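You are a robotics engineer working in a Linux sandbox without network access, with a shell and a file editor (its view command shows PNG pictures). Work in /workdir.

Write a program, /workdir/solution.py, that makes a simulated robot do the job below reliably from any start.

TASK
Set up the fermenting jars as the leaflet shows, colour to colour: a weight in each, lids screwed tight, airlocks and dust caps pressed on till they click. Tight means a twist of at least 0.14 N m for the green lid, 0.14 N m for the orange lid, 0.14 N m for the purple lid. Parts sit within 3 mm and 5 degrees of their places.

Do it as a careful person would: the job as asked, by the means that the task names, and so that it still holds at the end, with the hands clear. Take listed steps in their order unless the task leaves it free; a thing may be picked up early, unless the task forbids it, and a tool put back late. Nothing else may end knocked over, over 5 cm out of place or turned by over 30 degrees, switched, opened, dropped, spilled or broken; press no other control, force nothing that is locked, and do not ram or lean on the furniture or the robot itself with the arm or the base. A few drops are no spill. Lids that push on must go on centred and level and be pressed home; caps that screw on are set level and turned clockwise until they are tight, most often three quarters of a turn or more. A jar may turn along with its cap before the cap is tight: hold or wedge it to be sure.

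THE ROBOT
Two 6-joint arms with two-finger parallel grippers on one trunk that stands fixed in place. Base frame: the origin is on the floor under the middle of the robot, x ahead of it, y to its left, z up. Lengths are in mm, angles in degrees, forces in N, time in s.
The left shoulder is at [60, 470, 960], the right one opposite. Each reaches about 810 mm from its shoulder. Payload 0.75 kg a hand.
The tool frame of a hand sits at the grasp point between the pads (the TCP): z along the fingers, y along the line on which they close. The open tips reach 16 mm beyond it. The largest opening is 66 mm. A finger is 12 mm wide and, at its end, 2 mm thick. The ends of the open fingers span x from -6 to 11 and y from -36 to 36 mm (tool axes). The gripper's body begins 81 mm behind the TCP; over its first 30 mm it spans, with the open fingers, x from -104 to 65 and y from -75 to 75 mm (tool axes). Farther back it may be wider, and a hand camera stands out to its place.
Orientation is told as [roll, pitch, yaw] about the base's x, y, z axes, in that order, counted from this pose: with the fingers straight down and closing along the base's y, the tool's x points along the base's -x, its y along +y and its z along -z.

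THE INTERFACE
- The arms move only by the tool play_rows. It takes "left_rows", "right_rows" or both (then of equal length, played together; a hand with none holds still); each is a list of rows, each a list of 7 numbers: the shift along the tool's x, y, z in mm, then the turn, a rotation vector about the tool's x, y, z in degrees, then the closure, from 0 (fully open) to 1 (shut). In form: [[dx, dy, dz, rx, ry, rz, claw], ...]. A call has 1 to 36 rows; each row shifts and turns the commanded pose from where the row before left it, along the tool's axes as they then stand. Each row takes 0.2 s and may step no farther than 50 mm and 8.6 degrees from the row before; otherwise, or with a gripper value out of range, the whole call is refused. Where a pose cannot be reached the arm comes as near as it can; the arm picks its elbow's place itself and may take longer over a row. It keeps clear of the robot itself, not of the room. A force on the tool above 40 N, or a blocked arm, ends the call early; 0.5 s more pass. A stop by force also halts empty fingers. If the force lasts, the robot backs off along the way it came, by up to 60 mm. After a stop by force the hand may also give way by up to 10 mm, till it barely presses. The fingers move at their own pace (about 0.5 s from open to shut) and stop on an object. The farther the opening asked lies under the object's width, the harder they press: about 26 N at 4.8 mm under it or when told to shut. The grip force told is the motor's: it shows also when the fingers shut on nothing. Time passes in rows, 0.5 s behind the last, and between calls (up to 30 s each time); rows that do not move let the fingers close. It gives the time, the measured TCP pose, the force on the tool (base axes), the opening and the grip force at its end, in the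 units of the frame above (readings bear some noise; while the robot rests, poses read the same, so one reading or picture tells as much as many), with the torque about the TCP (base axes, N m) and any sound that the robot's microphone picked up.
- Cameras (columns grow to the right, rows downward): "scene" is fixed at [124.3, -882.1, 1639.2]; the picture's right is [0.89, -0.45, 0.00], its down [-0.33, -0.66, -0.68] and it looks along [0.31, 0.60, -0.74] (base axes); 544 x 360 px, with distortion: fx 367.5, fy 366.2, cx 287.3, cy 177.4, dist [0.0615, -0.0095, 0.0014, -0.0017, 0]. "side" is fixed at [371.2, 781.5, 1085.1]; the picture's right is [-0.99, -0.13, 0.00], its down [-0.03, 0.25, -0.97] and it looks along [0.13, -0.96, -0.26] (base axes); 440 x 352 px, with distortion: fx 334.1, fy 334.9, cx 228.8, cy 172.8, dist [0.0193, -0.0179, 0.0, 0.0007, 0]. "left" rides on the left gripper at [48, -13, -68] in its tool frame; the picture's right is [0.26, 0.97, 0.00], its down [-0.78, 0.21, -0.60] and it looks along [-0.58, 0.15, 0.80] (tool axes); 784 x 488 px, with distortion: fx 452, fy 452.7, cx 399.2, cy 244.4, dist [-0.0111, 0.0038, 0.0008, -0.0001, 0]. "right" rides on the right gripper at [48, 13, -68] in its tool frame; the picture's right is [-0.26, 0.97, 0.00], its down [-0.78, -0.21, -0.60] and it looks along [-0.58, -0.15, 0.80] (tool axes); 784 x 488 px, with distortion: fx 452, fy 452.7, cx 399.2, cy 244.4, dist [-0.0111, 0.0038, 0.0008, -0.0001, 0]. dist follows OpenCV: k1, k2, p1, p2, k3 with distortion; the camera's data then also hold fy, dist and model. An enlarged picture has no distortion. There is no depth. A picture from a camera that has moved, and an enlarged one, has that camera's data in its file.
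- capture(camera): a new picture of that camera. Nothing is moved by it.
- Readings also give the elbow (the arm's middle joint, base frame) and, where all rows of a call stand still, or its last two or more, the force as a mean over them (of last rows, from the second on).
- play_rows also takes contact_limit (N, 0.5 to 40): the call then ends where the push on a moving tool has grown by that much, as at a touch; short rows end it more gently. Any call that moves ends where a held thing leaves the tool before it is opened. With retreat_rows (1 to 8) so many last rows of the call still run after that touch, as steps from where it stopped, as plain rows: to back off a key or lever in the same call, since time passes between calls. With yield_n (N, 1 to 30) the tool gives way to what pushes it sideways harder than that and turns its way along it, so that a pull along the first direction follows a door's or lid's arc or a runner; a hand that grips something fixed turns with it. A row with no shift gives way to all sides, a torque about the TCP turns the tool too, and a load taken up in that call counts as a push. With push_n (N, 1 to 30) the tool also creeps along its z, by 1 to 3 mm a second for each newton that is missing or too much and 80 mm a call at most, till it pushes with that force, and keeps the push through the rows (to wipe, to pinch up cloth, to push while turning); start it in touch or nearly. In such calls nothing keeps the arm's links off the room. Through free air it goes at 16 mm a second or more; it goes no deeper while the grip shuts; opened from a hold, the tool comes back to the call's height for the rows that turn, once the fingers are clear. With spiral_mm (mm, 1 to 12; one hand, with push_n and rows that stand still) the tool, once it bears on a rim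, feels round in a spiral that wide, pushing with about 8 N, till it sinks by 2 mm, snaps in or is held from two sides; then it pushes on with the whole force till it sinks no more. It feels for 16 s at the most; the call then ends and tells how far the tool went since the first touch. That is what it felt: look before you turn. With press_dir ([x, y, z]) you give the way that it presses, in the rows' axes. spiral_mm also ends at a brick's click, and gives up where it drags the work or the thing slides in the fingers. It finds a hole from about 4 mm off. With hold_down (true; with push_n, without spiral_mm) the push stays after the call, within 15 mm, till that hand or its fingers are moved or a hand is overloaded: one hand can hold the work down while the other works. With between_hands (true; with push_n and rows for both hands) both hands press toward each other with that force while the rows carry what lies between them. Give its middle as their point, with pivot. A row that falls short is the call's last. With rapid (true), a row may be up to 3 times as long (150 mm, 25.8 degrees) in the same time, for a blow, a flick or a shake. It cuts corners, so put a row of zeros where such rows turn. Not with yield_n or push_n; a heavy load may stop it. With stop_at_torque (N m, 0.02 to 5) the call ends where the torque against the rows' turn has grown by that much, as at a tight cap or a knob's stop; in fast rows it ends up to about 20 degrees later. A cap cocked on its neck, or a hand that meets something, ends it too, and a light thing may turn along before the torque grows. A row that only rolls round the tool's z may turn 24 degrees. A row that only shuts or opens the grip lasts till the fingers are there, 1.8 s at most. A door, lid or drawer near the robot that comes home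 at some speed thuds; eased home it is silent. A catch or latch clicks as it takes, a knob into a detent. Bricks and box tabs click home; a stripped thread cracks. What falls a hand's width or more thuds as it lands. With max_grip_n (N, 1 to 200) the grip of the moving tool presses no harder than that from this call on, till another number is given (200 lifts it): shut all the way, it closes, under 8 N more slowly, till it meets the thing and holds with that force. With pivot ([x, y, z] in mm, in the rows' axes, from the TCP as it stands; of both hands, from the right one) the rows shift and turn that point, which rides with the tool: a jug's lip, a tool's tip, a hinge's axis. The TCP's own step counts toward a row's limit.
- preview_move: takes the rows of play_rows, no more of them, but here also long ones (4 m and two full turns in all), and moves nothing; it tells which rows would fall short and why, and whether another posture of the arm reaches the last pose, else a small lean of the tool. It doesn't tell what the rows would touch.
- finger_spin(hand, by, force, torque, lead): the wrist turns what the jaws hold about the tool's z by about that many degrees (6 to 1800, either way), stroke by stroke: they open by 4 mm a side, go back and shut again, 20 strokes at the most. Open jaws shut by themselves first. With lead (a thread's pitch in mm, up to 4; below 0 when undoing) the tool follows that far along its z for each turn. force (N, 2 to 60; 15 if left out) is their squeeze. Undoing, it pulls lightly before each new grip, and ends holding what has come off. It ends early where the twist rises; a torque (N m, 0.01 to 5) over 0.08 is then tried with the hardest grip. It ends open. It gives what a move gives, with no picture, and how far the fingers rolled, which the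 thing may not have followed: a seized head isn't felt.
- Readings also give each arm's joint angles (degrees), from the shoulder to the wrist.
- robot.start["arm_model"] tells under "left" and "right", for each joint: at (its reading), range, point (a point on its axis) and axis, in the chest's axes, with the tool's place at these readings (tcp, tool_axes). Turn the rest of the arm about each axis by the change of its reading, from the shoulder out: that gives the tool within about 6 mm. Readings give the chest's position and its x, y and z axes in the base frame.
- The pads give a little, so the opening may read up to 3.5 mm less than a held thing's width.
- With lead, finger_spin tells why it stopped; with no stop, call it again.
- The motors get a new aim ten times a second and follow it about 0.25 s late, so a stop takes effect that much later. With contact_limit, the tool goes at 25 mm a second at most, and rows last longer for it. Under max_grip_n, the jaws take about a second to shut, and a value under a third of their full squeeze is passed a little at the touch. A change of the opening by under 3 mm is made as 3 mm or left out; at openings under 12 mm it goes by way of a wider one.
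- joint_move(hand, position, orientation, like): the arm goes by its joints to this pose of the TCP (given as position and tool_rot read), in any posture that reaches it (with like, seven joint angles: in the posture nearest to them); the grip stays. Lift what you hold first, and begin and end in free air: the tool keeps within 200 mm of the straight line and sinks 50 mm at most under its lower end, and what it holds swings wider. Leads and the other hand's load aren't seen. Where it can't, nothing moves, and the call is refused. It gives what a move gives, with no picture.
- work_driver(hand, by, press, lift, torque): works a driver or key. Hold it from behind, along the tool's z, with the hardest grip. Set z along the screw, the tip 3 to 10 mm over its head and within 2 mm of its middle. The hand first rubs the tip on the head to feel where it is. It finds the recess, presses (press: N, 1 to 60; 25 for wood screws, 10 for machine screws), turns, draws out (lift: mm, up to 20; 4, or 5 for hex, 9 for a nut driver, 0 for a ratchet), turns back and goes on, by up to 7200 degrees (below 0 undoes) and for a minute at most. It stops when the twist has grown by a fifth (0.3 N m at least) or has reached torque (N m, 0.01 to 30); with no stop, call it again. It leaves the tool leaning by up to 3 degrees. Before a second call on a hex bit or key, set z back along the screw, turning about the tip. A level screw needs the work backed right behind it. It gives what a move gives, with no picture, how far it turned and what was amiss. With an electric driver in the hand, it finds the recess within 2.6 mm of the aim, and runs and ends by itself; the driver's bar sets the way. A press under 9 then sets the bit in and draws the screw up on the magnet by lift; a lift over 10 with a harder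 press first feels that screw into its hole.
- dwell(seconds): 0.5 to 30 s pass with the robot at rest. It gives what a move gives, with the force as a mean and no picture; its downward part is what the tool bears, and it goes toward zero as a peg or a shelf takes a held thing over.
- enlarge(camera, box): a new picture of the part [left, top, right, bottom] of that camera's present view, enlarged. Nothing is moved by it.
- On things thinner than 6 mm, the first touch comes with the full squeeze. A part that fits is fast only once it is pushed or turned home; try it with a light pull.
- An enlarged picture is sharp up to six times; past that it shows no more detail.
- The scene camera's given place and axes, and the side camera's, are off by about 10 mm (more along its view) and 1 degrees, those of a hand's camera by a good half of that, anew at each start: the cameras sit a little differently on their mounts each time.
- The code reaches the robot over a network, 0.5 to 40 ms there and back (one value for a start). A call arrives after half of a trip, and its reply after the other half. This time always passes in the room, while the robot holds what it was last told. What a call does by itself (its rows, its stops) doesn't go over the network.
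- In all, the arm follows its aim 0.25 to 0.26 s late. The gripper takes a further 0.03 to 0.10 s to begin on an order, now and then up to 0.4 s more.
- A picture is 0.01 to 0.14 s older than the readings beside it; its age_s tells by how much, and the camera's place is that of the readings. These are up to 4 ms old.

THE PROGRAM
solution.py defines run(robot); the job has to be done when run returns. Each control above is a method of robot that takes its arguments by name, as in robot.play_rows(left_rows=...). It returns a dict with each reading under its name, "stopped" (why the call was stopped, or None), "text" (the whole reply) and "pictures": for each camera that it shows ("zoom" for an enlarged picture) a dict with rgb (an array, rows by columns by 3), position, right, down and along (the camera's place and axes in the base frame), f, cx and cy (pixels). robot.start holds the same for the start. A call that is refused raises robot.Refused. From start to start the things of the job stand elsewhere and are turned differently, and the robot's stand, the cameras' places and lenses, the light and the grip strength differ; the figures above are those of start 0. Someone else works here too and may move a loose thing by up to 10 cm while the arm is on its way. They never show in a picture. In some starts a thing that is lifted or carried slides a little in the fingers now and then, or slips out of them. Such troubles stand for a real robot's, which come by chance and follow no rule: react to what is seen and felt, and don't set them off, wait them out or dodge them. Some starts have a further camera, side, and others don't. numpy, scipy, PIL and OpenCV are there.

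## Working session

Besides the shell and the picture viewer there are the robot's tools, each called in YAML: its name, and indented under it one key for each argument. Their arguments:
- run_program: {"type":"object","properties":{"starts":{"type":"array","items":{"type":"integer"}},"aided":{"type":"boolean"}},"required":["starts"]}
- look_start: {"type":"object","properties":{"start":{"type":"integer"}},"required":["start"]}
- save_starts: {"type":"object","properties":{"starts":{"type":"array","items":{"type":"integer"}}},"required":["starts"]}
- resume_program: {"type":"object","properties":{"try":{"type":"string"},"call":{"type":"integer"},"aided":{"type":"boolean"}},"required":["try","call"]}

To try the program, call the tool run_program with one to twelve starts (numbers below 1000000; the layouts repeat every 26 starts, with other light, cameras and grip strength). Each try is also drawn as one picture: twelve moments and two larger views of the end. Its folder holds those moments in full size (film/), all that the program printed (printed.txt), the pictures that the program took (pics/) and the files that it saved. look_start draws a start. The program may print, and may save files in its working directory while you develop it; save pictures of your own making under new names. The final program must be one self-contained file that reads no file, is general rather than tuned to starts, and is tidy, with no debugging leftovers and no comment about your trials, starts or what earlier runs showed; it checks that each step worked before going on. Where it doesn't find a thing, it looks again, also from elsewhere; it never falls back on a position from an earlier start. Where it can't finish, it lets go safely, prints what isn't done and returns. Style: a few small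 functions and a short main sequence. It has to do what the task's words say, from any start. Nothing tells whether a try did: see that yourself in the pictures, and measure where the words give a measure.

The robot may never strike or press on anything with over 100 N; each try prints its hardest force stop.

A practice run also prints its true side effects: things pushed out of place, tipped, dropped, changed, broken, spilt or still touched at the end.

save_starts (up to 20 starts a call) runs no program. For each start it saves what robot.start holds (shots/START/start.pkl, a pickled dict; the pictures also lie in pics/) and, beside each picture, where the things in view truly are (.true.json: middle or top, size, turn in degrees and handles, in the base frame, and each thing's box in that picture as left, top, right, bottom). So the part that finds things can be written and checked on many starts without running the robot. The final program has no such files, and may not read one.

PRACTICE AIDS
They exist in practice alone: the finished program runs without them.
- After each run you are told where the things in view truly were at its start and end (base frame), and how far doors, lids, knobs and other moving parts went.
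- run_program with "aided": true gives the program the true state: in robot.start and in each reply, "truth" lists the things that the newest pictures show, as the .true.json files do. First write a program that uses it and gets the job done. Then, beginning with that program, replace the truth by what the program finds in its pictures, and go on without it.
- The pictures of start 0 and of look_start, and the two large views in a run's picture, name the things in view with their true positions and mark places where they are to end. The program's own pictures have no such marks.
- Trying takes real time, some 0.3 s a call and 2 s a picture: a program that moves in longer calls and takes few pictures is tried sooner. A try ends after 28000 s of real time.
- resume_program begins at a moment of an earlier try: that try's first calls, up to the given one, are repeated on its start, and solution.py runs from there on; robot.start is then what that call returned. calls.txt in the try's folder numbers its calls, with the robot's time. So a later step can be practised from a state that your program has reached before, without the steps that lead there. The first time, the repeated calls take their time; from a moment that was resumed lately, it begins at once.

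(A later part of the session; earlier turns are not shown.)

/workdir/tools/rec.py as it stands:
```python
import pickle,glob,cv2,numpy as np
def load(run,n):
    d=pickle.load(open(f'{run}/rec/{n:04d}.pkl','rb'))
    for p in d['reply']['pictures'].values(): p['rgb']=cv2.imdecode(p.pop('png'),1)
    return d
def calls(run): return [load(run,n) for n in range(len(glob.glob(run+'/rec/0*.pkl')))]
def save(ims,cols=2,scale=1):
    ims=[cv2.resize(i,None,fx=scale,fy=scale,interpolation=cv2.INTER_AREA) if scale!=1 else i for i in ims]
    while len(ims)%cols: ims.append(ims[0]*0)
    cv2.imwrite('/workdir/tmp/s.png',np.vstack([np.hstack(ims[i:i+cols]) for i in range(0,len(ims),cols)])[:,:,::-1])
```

```bash
cd /workdir; ls; wc -l src/*.py; cat mk.sh
```

```text
__pycache__
bak
build.sh
dev
mk.sh
pics
runs
shots
solution.py
src
start0
tmp
tools
   93 src/a_geometry.py
  212 src/b_arm.py
  261 src/c_things.py
  306 src/d_vision.py
  158 src/e_bench.py
  548 src/f_steps.py
   16 src/g_main.py
   41 src/hooks.py
  116 src/rec.py
 1751 total
#!/bin/bash
# ./mk.sh final | dev [folder call [steps]]
cd /workdir; cat src/[a-g]_*.py > solution.py
if [ "$1" != final ]; then
  if [ -n "$2" ]; then echo "RESUME, STEPS = ('$2', $3), ${4:-99}" >> solution.py; else echo "RESUME = None" >> solution.py; fi
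  cat src/rec.py >> solution.py
fi
python3 -m py_compile solution.py && wc -l solution.py
```

```bash
cd /workdir; cat src/a_geometry.py src/b_arm.py
```

```text
"""Sets up three fermenting jars as their leaflet shows.

The hand cameras find the parts and, in the same pictures, the errors of the arms. The lids have
to be turned by a hand that points straight down, which the arms can't do where the holder
stands; so the empty holder is brought near, filled step by step and slid back to its place.
Lengths are in mm, angles in degrees, forces in N.
"""
from contextlib import suppress
from dataclasses import dataclass, field, replace
from itertools import islice, product, takewhile

import cv2
import numpy as np
from scipy.spatial.transform import Rotation

TABLE = 740.0
UP = np.array([0.0, 0.0, 1.0])
FINGERS_DOWN = np.diag([-1.0, 1.0, -1.0])


class Trouble(Exception):
    """A step did not go as it should."""


# ---------------------------------------------------------------- geometry

def rot(vector):
    return cv2.Rodrigues(np.radians(np.array(vector, float)))[0]


def frame(point=(0, 0, 0), turn=np.eye(3)):
    pose = np.eye(4)
    pose[:3, :3], pose[:3, 3] = turn, point
    return pose


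def upright(point, yaw=0.0):
    return frame(point, rot(UP * yaw))


def yaw_of(pose):
    return np.degrees(np.arctan2(pose[1, 0], pose[0, 0]))


def inv(pose):
    return frame(-pose[:3, :3].T @ pose[:3, 3], pose[:3, :3].T)


def apply(pose, points):
    return points @ pose[:3, :3].T + pose[:3, 3]


def shifted(pose, shift):
    return frame(pose[:3, 3] + shift, pose[:3, :3])


def raised(pose, by):
    return shifted(pose, UP * by)


def backed(pose, by):
    """A tool pose drawn back along its fingers."""
    return shifted(pose, -by * pose[:3, 2])


def nudged(pose, step):
    """The pose shifted by step[:3] and turned about its own origin by step[3:]."""
    return frame(pose[:3, 3] + step[:3], rot(step[3:]) @ pose[:3, :3])


def difference(a, b):
    """The step that nudges pose b onto pose a."""
    return np.r_[a[:3, 3] - b[:3, 3], np.degrees(cv2.Rodrigues(a[:3, :3] @ b[:3, :3].T)[0].ravel())]


def attitude(azimuth, tilt):
    """Axes of a hand whose fingers are tilted from the vertical to point toward the azimuth."""
    return rot(UP * azimuth) @ rot([0, -tilt, 0]) @ FINGERS_DOWN


def norm(vector):
    return np.linalg.norm(vector, axis=-1)


def solve(misfit, weights, x, sigma, scale):
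    """One robust Gauss-Newton step on misfit(x); sigma holds x near zero, misfits far over scale count little."""
    prior, start, step = np.array(sigma, float) ** -2, misfit(x), np.zeros(len(x))
    slopes = np.array([misfit(x + 1e-3 * axis) - start for axis in np.eye(len(x))]) / 1e-3
    for _ in range(4):
        weighted = slopes * weights / (1 + ((start + step @ slopes) / scale) ** 2) / max(scale / 2, 0.5) ** 2
        step = -np.linalg.solve(weighted @ slopes.T + np.diag(prior), weighted @ start + prior * x)
    return x + step


# ---------------------------------------------------------------- arms

LINKS = [(0, 0, 0), (0, 0, 0), (59.55, 0, 300), (0, 0, 200), (0, 0, 100), (0, 0, 104.7)]
JOINT_RANGE = np.array([(-170, -100, 12, -145, 9, -170), (170, 70, 172, 145, 121, 170)])   # as far as it is used
STIFFNESS = np.radians([43, 238, 227, 78, 80, 10.4])     # N m per degree
FRICTION = np.array([28, 20, 19, 8, 5, 33]) / 100        # degrees by which a moving joint trails
GEAR_LOSS = 0.45                                         # and what it trails more for each degree that it is bent
JOINT_STEP = np.array([3.5, 4, 5, 7, 6, 8])              # degrees per row
WRIST = 199.7                                            # from the wrist's middle to the TCP
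WIDEST = 66.0
FINGER = np.array([[(x, y, z) for x in xs for y in ys] for z, xs, ys in   # cross-sections, y from the pad outward
                   [(16, (-2.4, 7.4), (0, 2.1)), (-14, (-13, 13.6), (3, 15)), (-28, (-18, 19), (4, 19)), (-42, (-24, 29), (5, 27)),
                    (-55, (-27, 29), (5, 28))]])


class Arm:
    """One arm, commanded in joint angles so that sag, friction and pushes can be allowed for."""

    def __init__(self, robot, side):
        self.robot, self.side = robot, side
        self.sign = sign = -1 if side == "left" else 1
        self.shoulder = frame([60, -470 * sign, 960])
        self.axes = np.array([(0, 0, sign), (0, 1, 0), (0, 1, 0)] + [(0, 0, sign), (0, 1, 0), (0, 0, sign)], float)
        camera_axes = [[-0.256 * sign, 0.9667, 0], [-0.7757, -0.2055 * sign, -0.5967], [-0.5768, -0.1527 * sign, 0.8024]]
        self.mount = frame([47.55, 12.46 * sign, -68.07], Rotation.from_matrix(camera_axes).as_matrix().T)
        self.optics = robot.start["pictures"][side]
        self.errors = np.zeros(18)   # of the joints' zeros, the shoulder's pose and the camera's mount
        self.opening, self.load, self.heard = WIDEST, 0.0, ""
        self.held = None             # the thing in the fingers
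        self.took = None             # the tool pose at which that was taken
        self.read(robot.start)
        self.command = self.q

    def chain(self, q):
        poses = [np.eye(4)]
        for link, axis, angle in zip(LINKS, self.axes, q):
            poses.append(poses[-1] @ frame(link, rot(axis * angle)))
        return poses[1:] + [poses[-1] @ frame([0, 0, 95])]

    def jacobian(self, q):
        chain = self.chain(q)
        axes = np.array([pose[:3, :3] @ axis for pose, axis in zip(chain, self.axes)])
        levers = np.array([chain[-1][:3, 3] - pose[:3, 3] for pose in chain[:-1]]) / 1000
        return np.hstack([np.cross(axes, levers), axes]).T

    def tool(self, q, errors=None):
        """Where the tool truly is at these joint readings."""
        errors = self.errors if errors is None else errors
        return nudged(self.shoulder, errors[6:12]) @ self.chain(q + errors[:6])[-1]

    def lens(self, errors=None):
        """The hand camera's pose in the tool frame."""
        return nudged(np.eye(4), (self.errors if errors is None else errors)[12:]) @ self.mount

    @property
    def pose(self):
        return self.tool(self.q)

    def bearing(self, point):
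        return np.degrees(np.arctan2(point[1] - self.shoulder[1, 3], point[0] - self.shoulder[0, 3]))

    def joints(self, pose, near=None, reach=603):
        """The joint readings at this tool pose, or None where the arm can't take it."""
        pose = inv(nudged(self.shoulder, self.errors[6:12])) @ pose
        wrist = pose[:3, 3] - WRIST * pose[:3, 2]
        upper, fore, crank = 305.85, 300.0, 11.227
        if not 170 < norm(wrist) < reach:
            return None
        bend = np.arccos((wrist @ wrist - upper ** 2 - fore ** 2) / (2 * upper * fore))
        swing = np.degrees(np.arctan2(wrist[1], wrist[0]))
        pitch = np.degrees(np.arctan2(norm(wrist[:2]), wrist[2])
                           - np.arctan2(fore * np.sin(bend), upper + fore * np.cos(bend)))
        hand = (rot(UP * swing) @ rot([0, pitch + np.degrees(bend), 0])).T @ pose[:3, :3]
        wrist_angles = np.degrees([self.sign * np.arctan2(hand[1, 2], hand[0, 2]), np.arccos(np.clip(hand[2, 2], -1, 1)),
                                   self.sign * np.arctan2(hand[2, 1], -hand[2, 0])])
        q = np.r_[self.sign * swing, pitch - crank, np.degrees(bend) + crank, wrist_angles] - self.errors[:6]
        if near is not None:
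            q[5] = near[5] + (q[5] - near[5] + 180) % 360 - 180
        return q if (q > JOINT_RANGE[0]).all() and (q < JOINT_RANGE[1]).all() else None

    def read(self, reply):
        """Takes the readings over; the tool's pose refines the more coarsely told joint angles."""
        side = self.side
        q = np.delete(reply[side + "_joint angles"], 2)
        axes = Rotation.from_euler("xyz", reply[side + "_tool_rot"], degrees=True).as_matrix() @ FINGERS_DOWN
        rest = difference(frame(reply[side + "_position"], axes), self.shoulder @ self.chain(q)[-1])
        slopes = self.jacobian(q) * np.repeat([np.radians(1000), 1], 3)[:, None]
        self.q = q + np.linalg.solve(slopes.T @ slopes + np.eye(6), slopes.T @ rest)
        self.gap, self.twist = reply[side + "_finger_gap"], reply[side + "_moment"][2]
        self.heard += str(reply.get("heard") or "")

    def sag(self, q):
        """Degrees by which the arm's own weight bends each joint."""
        chain = self.chain(q)
        at = [pose[:3, 3] for pose in chain]
        weights = [(2, 0.2 * at[1] + 0.8 * at[2], 6.4), (3, (at[2] + at[3]) / 2, 1.5), (4, (at[3] + at[4]) / 2, 1.9),
                   (6, apply(chain[-1], np.array([-10, 0, -105])), 5.3)]
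        levers = [sum((centre - at[joint]) * weight for link, centre, weight in weights if link > joint) for joint in range(6)]
        axes = [pose[:3, :3] @ axis for pose, axis in zip(chain, self.axes)]
        return (np.cross(levers, UP) * axes).sum(1) / 1000 / STIFFNESS

    def aim(self, q, heading, force):
        """The command that brings the joints to q, moving the way of heading's signs, with the tool exerting force."""
        bend = self.sag(q) + self.jacobian(q)[:3].T @ (np.array(force, float) + UP * self.load) / STIFFNESS
        return q + bend + np.sign(heading) * (FRICTION + GEAR_LOSS * np.abs(bend))

    def call(self, control, **arguments):
        """Runs one of the robot's controls; raises Trouble where that is refused or ends early."""
        try:
            reply = control(**arguments)
        except self.robot.Refused as refusal:
            raise Trouble(f"a move of the {self.side} arm was refused: {refusal}") from None
        self.read(reply)
        if reply["stopped"] or "approached as far" in reply["text"]:
            self.command = self.q + self.sag(self.q)
            raise Trouble(f"the {self.side} arm was stopped: {reply['stopped'] or 'out of reach'}")

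    def jump(self, q):
        """A move by the joints through free air, after which the command is known exactly."""
        command = self.aim(q, np.round(q - self.q), (0, 0, 0))
        pose = self.shoulder @ self.chain(command)[-1]
        angles = Rotation.from_matrix(pose[:3, :3] @ FINGERS_DOWN).as_euler("xyz", degrees=True)
        self.call(self.robot.joint_move, hand=self.side, position=pose[:3, 3].tolist(), orientation=angles.tolist(),
                  like=np.insert(command, 2, 0).tolist())
        self.command = command

    def play(self, commands):
        """Plays the joint commands as rows."""
        poses = [self.chain(q)[-1] for q in [self.command, *commands]]
        rows = [[*difference(inv(a) @ b, np.eye(4)).tolist(), 1 - self.opening / WIDEST] for a, b in zip(poses, poses[1:])]
        for first in range(0, len(rows), 36):
            self.call(self.robot.play_rows, **{self.side + "_rows": rows[first:first + 36]})
            self.command = commands[:first + 36][-1]

    def follow(self, path, force=(0, 0, 0), rest=2):
        """Moves through the joint angles of the path, about one a row."""
        commands, reached, heading = [self.command], self.q, np.zeros(6)
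        for q in path:
            moves = np.abs(q - reached) > 0.08
            heading, reached = np.where(moves, q - reached, heading), np.where(moves, q, reached)
            last, command = commands[-1], self.aim(q, heading, force)
            step = difference(self.chain(command)[-1], self.chain(last)[-1])
            parts = int(max(norm(step[:3]) / 45, norm(step[3:]) / 8.2, np.abs(command - last).max() / 8)) + 1
            commands += list(np.linspace(last, command, parts + 1)[1:])
        self.play(commands[1:] + [commands[-1]] * rest)

    def line(self, start, goal, step=25):
        """The eased straight path from the joint angles start to the pose goal, or None."""
        begin = self.tool(start)
        way = difference(goal, begin)
        count = int(max(norm(way[:3]) / step, norm(way[3:]) / min(6, step / 3))) + 1
        path = [start]
        for part in eased(count):
            path.append(self.joints(nudged(begin, way * part), path[-1], reach=605.5))
            if path[-1] is None or np.abs(path[-1] - path[-2]).max() > 25:
                return None
        return path[1:]

    def ascent(self, start, height):
        """The path from the joint angles start up to a height, drawn in where the reach ends; or None."""
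        begin, path = self.tool(start), [start]
        rise = max(0, height - begin[2, 3])
        for part in eased(int(np.ceil(rise / 25))):
            pose = shifted(begin, UP * rise * part)
            wrist = (backed(pose, WRIST) - nudged(self.shoulder, self.errors[6:12]))[:3, 3]
            inward = min(0, np.sqrt(599 ** 2 - wrist[2] ** 2) / norm(wrist[:2]) - 1) * wrist * (1, 1, 0)
            path.append(self.joints(shifted(pose, inward), path[-1]))
            if path[-1] is None:
                return None
        return path

    def move(self, goal, step=25, force=(0, 0, 0)):
        path = self.line(self.q, goal, step)
        if path is None:
            raise Trouble(f"the {self.side} arm can't take a straight way")
        self.follow(path, force)

    def rise(self, by):
        self.follow(self.ascent(self.q, self.pose[2, 3] + by) or [self.q])

    def settle(self, goal, axes=np.eye(3)[:2], within=1.2):
        """Corrects a miss of the goal along these axes."""
        for _ in range(3):
            if norm(axes @ (self.pose - goal)[:3, 3]) > within:
                self.move(goal)

    def grip(self, opening):
        self.opening = opening
        self.play([self.command] * 3)

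    def wring(self, torque, degrees=10):
        """Rolls the shut hand slowly clockwise; tells whether the twist, net of the wrist's friction, reached the torque."""
        reply = self.robot.play_rows(**{self.side + "_rows": [[0, 0, 0, 0, 0, 1, 1]] * degrees}, stop_at_torque=torque)
        self.read(reply)
        self.command = self.command + (0, 0, 0, 0, 0, degrees * self.sign)
        if reply["stopped"]:
            self.jump(self.q)
        return "torque" in (reply["stopped"] or "")


def eased(count):
    """Fractions of a way that start and end gently."""
    if count < 3:
        return np.arange(1, count + 1) / count
    return (1 - np.cos(np.linspace(0, np.pi, int(count * 1.4) + 1)[1:])) / 2


def swing(start, goal):
    """The eased path that is straight in the joints."""
    return [start + (goal - start) * part for part in eased(int(np.max(np.abs(goal - start) / JOINT_STEP)) + 1)]
```

```bash
cd /workdir; cat src/e_bench.py; cat src/g_main.py
```

```text
# ---------------------------------------------------------------- getting about and looking

def box(*ranges):
    """Points on the faces of a box."""
    points = np.array(list(product(*(np.linspace(low, high, int((high - low) / 15) + 2) for low, high in ranges))))
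    return points[((points == points.min(0)) | (points == points.max(0))).any(1)]


HAND = np.vstack([box((-27, 29), (-62, 62), (-80, -55)), box((-20, 20), (-75, 75), (-110, -80)),
                  box((-106, -50), (-30, 30), (-150, -102)), box((25, 68), (-30, 30), (-92, -60)),
                  box((-35, 35), (-35, 35), (-170, -110))])
TABLE_TOP = Block(frame(), (2000, 2000), 0, TABLE)
SURROUNDINGS = [Block(frame(), (182, 700), 0, 834),   # the robot's trunk, and the cluttered parts of the table
                Block(frame([950, 350, 0]), (200, 500), 0, 950), Block(frame([550, 620, 0]), (300, 200), 0, 900)]
HOMES = {"left": frame([300, 330, 1020], attitude(-30, 0)), "right": frame([330, -450, 1000], attitude(5, 0))}
SURVEY = {"right": [(523, -376, 1000, -49, -20), (574, -416, 1000, 68, 0), (315, -447, 920, 66, -10),
                    (547, -325, 960, 12, -10), (513, -353, 1000, 68, -20), (355, -291, 960, 55, -20),
                    (417, -93, 960, 41, 10), (375, -62, 960, 16, 0)],
          "left": [(338, 124, 1000, -46, -20), (397, 89, 960, -101, -20), (488, 103, 960, -112, 20),
                   (473, 116, 960, -74, 20), (490, 210, 960, -57, -10), (431, 187, 960, -3, -10),
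                   (445, 155, 1000, 20, -20), (424, 183, 960, 30, 0)]}   # TCP, azimuth and tilt
IN_VIEW = np.array([(0, 0, 80), (-25, 0, 130), (-55, 0, 190), (-90, 0, 260)])   # in the tool frame, near to far
FROM_AFAR = IN_VIEW[:1:-1]


def clearance(poses, opening, blocks, held=None):
    """How near a hand at these poses comes to the blocks, and its body to the table."""
    finger = np.linspace(FINGER[:-1], FINGER[1:], 3).reshape(-1, 3) + (0, opening / 2, 0)
    parts = [HAND, finger, finger * (1, -1, 1)]
    if held:
        half = HOLDER_HALF if held.kind is HOLDER else [0.9 * held.kind.radius] * 2
        parts.append(apply(held.local, box((-half[0], half[0]), (-half[1], half[1]), (0, held.kind.height))))
    points = np.array([apply(pose, np.vstack(parts)) for pose in poses])
    lowest_body, points = points[:, :len(HAND), 2].min(), points.reshape(-1, 3)
    gaps = [block.distance(points[points[:, 2] < block.top + 25]).min(initial=25) for block in blocks]
    return min([lowest_body - TABLE, *gaps])


class Bench:
    """The two arms, and what is known of the things on the table."""

    def __init__(self, robot):
        self.arms = [Arm(robot, side) for side in ("left", "right")]
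        self.busy, self.fixtures = None, list(SURROUNDINGS)
        self.holder, self.holder_place, self.parts = Thing(HOLDER, "orange"), None, []
        made = {(HOLDER, colour): self.holder for colour in COLOURS}
        for kind in (JAR, WEIGHT, LID, AIRLOCK, CAP):
            for colour in COLOURS[::-1] if kind.side == "left" else COLOURS:   # the arm's farthest well first
                made[kind, colour] = Thing(kind, "white" if kind is WEIGHT else colour, target=made[kind.base, colour])
                self.parts.append(made[kind, colour])

    @property
    def known(self):
        return [thing for thing in [self.holder, *self.parts] if thing.local is not None]

    def arms_for(self, kind):
        return sorted(self.arms, key=lambda arm: arm.side != kind.side)

    def blocks(self, *but):
        return self.fixtures + [footprint(thing) for thing in self.known if thing not in but]

    def go(self, arm, goal):
        """Moves to the joint angles goal, rising as far as it takes to pass over everything."""
        if goal is None:
            raise Trouble(f"the {arm.side} arm doesn't reach")
        if self.busy is not arm:
            self.withdraw()
        self.busy, blocks = arm, self.blocks(arm.held) + [TABLE_TOP]
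        room = lambda path: clearance(map(arm.tool, path), max(arm.gap, arm.opening), blocks, arm.held)
        for height in np.arange(min(arm.pose[2, 3], arm.tool(goal)[2, 3]), 1120, 25):
            up, down = arm.ascent(arm.q, height), arm.ascent(goal, height)
            if up and down:
                across = swing(up[-1], down[-1])
                if room(across) > 20 and room(up + down) > min(2, room([arm.q, goal]) - 1):
                    arm.follow(up[1:] + across + down[-2::-1])
                    return arm.jump(arm.q)
        raise Trouble(f"the {arm.side} arm finds no free way")

    def withdraw(self):
        if self.busy:
            self.go(self.busy, self.busy.joints(HOMES[self.busy.side]))
        self.busy = None

    def look(self, arm, q):
        if np.abs(q - arm.q).max() > 1.5 or abs(arm.gap - arm.opening) > 3:
            self.go(arm, q)
        return View(arm)

    def survey(self):
        for arm in self.arms:
            arm.jump(arm.joints(HOMES[arm.side]))
        views = [self.look(arm, arm.joints(frame(row[:3], attitude(*row[3:]))))
                 for arm in self.arms[::-1] for row in SURVEY[arm.side]]
        things = sorted([self.holder, *self.parts], key=lambda thing: thing.kind is WEIGHT)
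        calibrate(self.arms, things, views)
        for thing in things:
            if thing.local is None:
                self.search(thing, np.mean([other.at for other in self.known if other.kind is thing.kind] or [(550, -100, 0)], 0))
        rack = [thing.at for thing in things if thing.kind is AIRLOCK]
        along = rack[2] - rack[1]
        self.fixtures.append(Block(upright(np.mean(rack, 0), np.degrees(np.arctan2(along[1], along[0]))), (98, 22), 0, TABLE + 21))

    def vantages(self, arm, point, hand=None, spots=IN_VIEW):
        """Rows of free joint angles, near to far, from which to look at the point; first from this pose of the hand."""
        facing = lambda axes: [frame(point - axes @ spot, axes) for spot in spots]
        rows = [] if hand is None else [[backed(hand, by) for by in (0, 15, 30, 50)] + facing(hand[:3, :3])]
        rows += [facing(attitude(arm.bearing(point) + turn, tilt)) for turn in (0, -40, 40, -80, 80) for tilt in (15, 0, 30)]
        for row in rows:
            places = (arm.joints(pose, reach=600) for pose in row)
            yield (q for q in places if q is not None and clearance([arm.tool(q)], arm.opening, self.blocks()) > 8)

    def measure(self, view, thing, sigma=STANDING):
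        """Corrects the thing's place from a picture; tells whether it is there."""
        match = view.best_fit(thing, AROUND, sigma, self.known)
        if match.quality > GOOD:
            thing.put(match.pose if thing.fallen or thing.perched else upright(match.pose[:3, 3], yaw_of(match.pose)), thing.on)
        return match.quality > GOOD

    def in_view(self, camera, thing):
        return camera.visible(thing, thing.pose, self.known)[1] > enough(thing) + 0.1

    def locate(self, arm, thing, hand=None, sigma=STANDING, spots=IN_VIEW):
        """Measures the thing's place, if it can be from this pose of the hand, and gives the picture.

        A loose thing is searched for. For a seated one that isn't made out, the holder is measured instead.
        """
        rows = self.vantages(arm, apply(thing.pose, UP * thing.kind.paint_z), hand, spots)
        places = (next((q for q in row if self.in_view(Camera(arm, q, arm.opening), thing)), None) for row in rows)
        for q in islice((q for q in places if q is not None), 3):
            view = self.look(arm, q)
            if self.measure(view, thing, sigma) or (thing.on is None and find(thing, [view], self.known)):
                return view
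        return self.locate(arm, self.holder) if thing.seated else self.search(thing, thing.at)

    def review(self, point):
        """Makes sure of the loose parts around a point, as someone may have moved them."""
        left = [part for part in self.parts if part in self.known and part.on is None and norm((part.at - point)[:2]) < 300]
        while left:
            part, *left = sorted(left, key=lambda part: part.at[1])
            arm = self.arms[int(part.at[1] < 0)]
            arm.opening = WIDEST
            with suppress(Trouble):   # it is looked for again in its turn
                view = self.locate(arm, part, spots=FROM_AFAR)
                left = [other for other in left if not (self.in_view(view, other) and self.measure(view, other))]

    def search(self, thing, start):
        """Looks over the table for a thing, from the point start outward."""
        grid = [np.array([x, y, TABLE]) for x, y in product((380, 540, 700), range(-500, 341, 140))]
        for point in [np.r_[start[:2], TABLE], *sorted(grid, key=lambda point: norm((point - start)[:2]))]:
            arm = self.arms[int(point[1] < 0)]
            arm.opening = WIDEST
            for q in islice((q for row in self.vantages(arm, point, spots=FROM_AFAR) for q in row), 1):
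                view = self.look(arm, q)
                if find(thing, [view], self.known):
                    return view
        raise Trouble(f"the {thing} is nowhere to be seen")


def run(robot):
    bench = Bench(robot)
    try:
        attempt(bench, Bench.survey)
        attempt(bench, bring_holder)
        for part in bench.parts:
            attempt(bench, fit_one, part.kind)
        attempt(bench, slide_back)
    except Trouble:
        print("Not done:", ", ".join([str(part) for part in bench.parts if not part.done] + ["holder back in its place"]))
        with suppress(Trouble):
            free_hand(bench)
    with suppress(Trouble):
        attempt(bench, Bench.withdraw)
```

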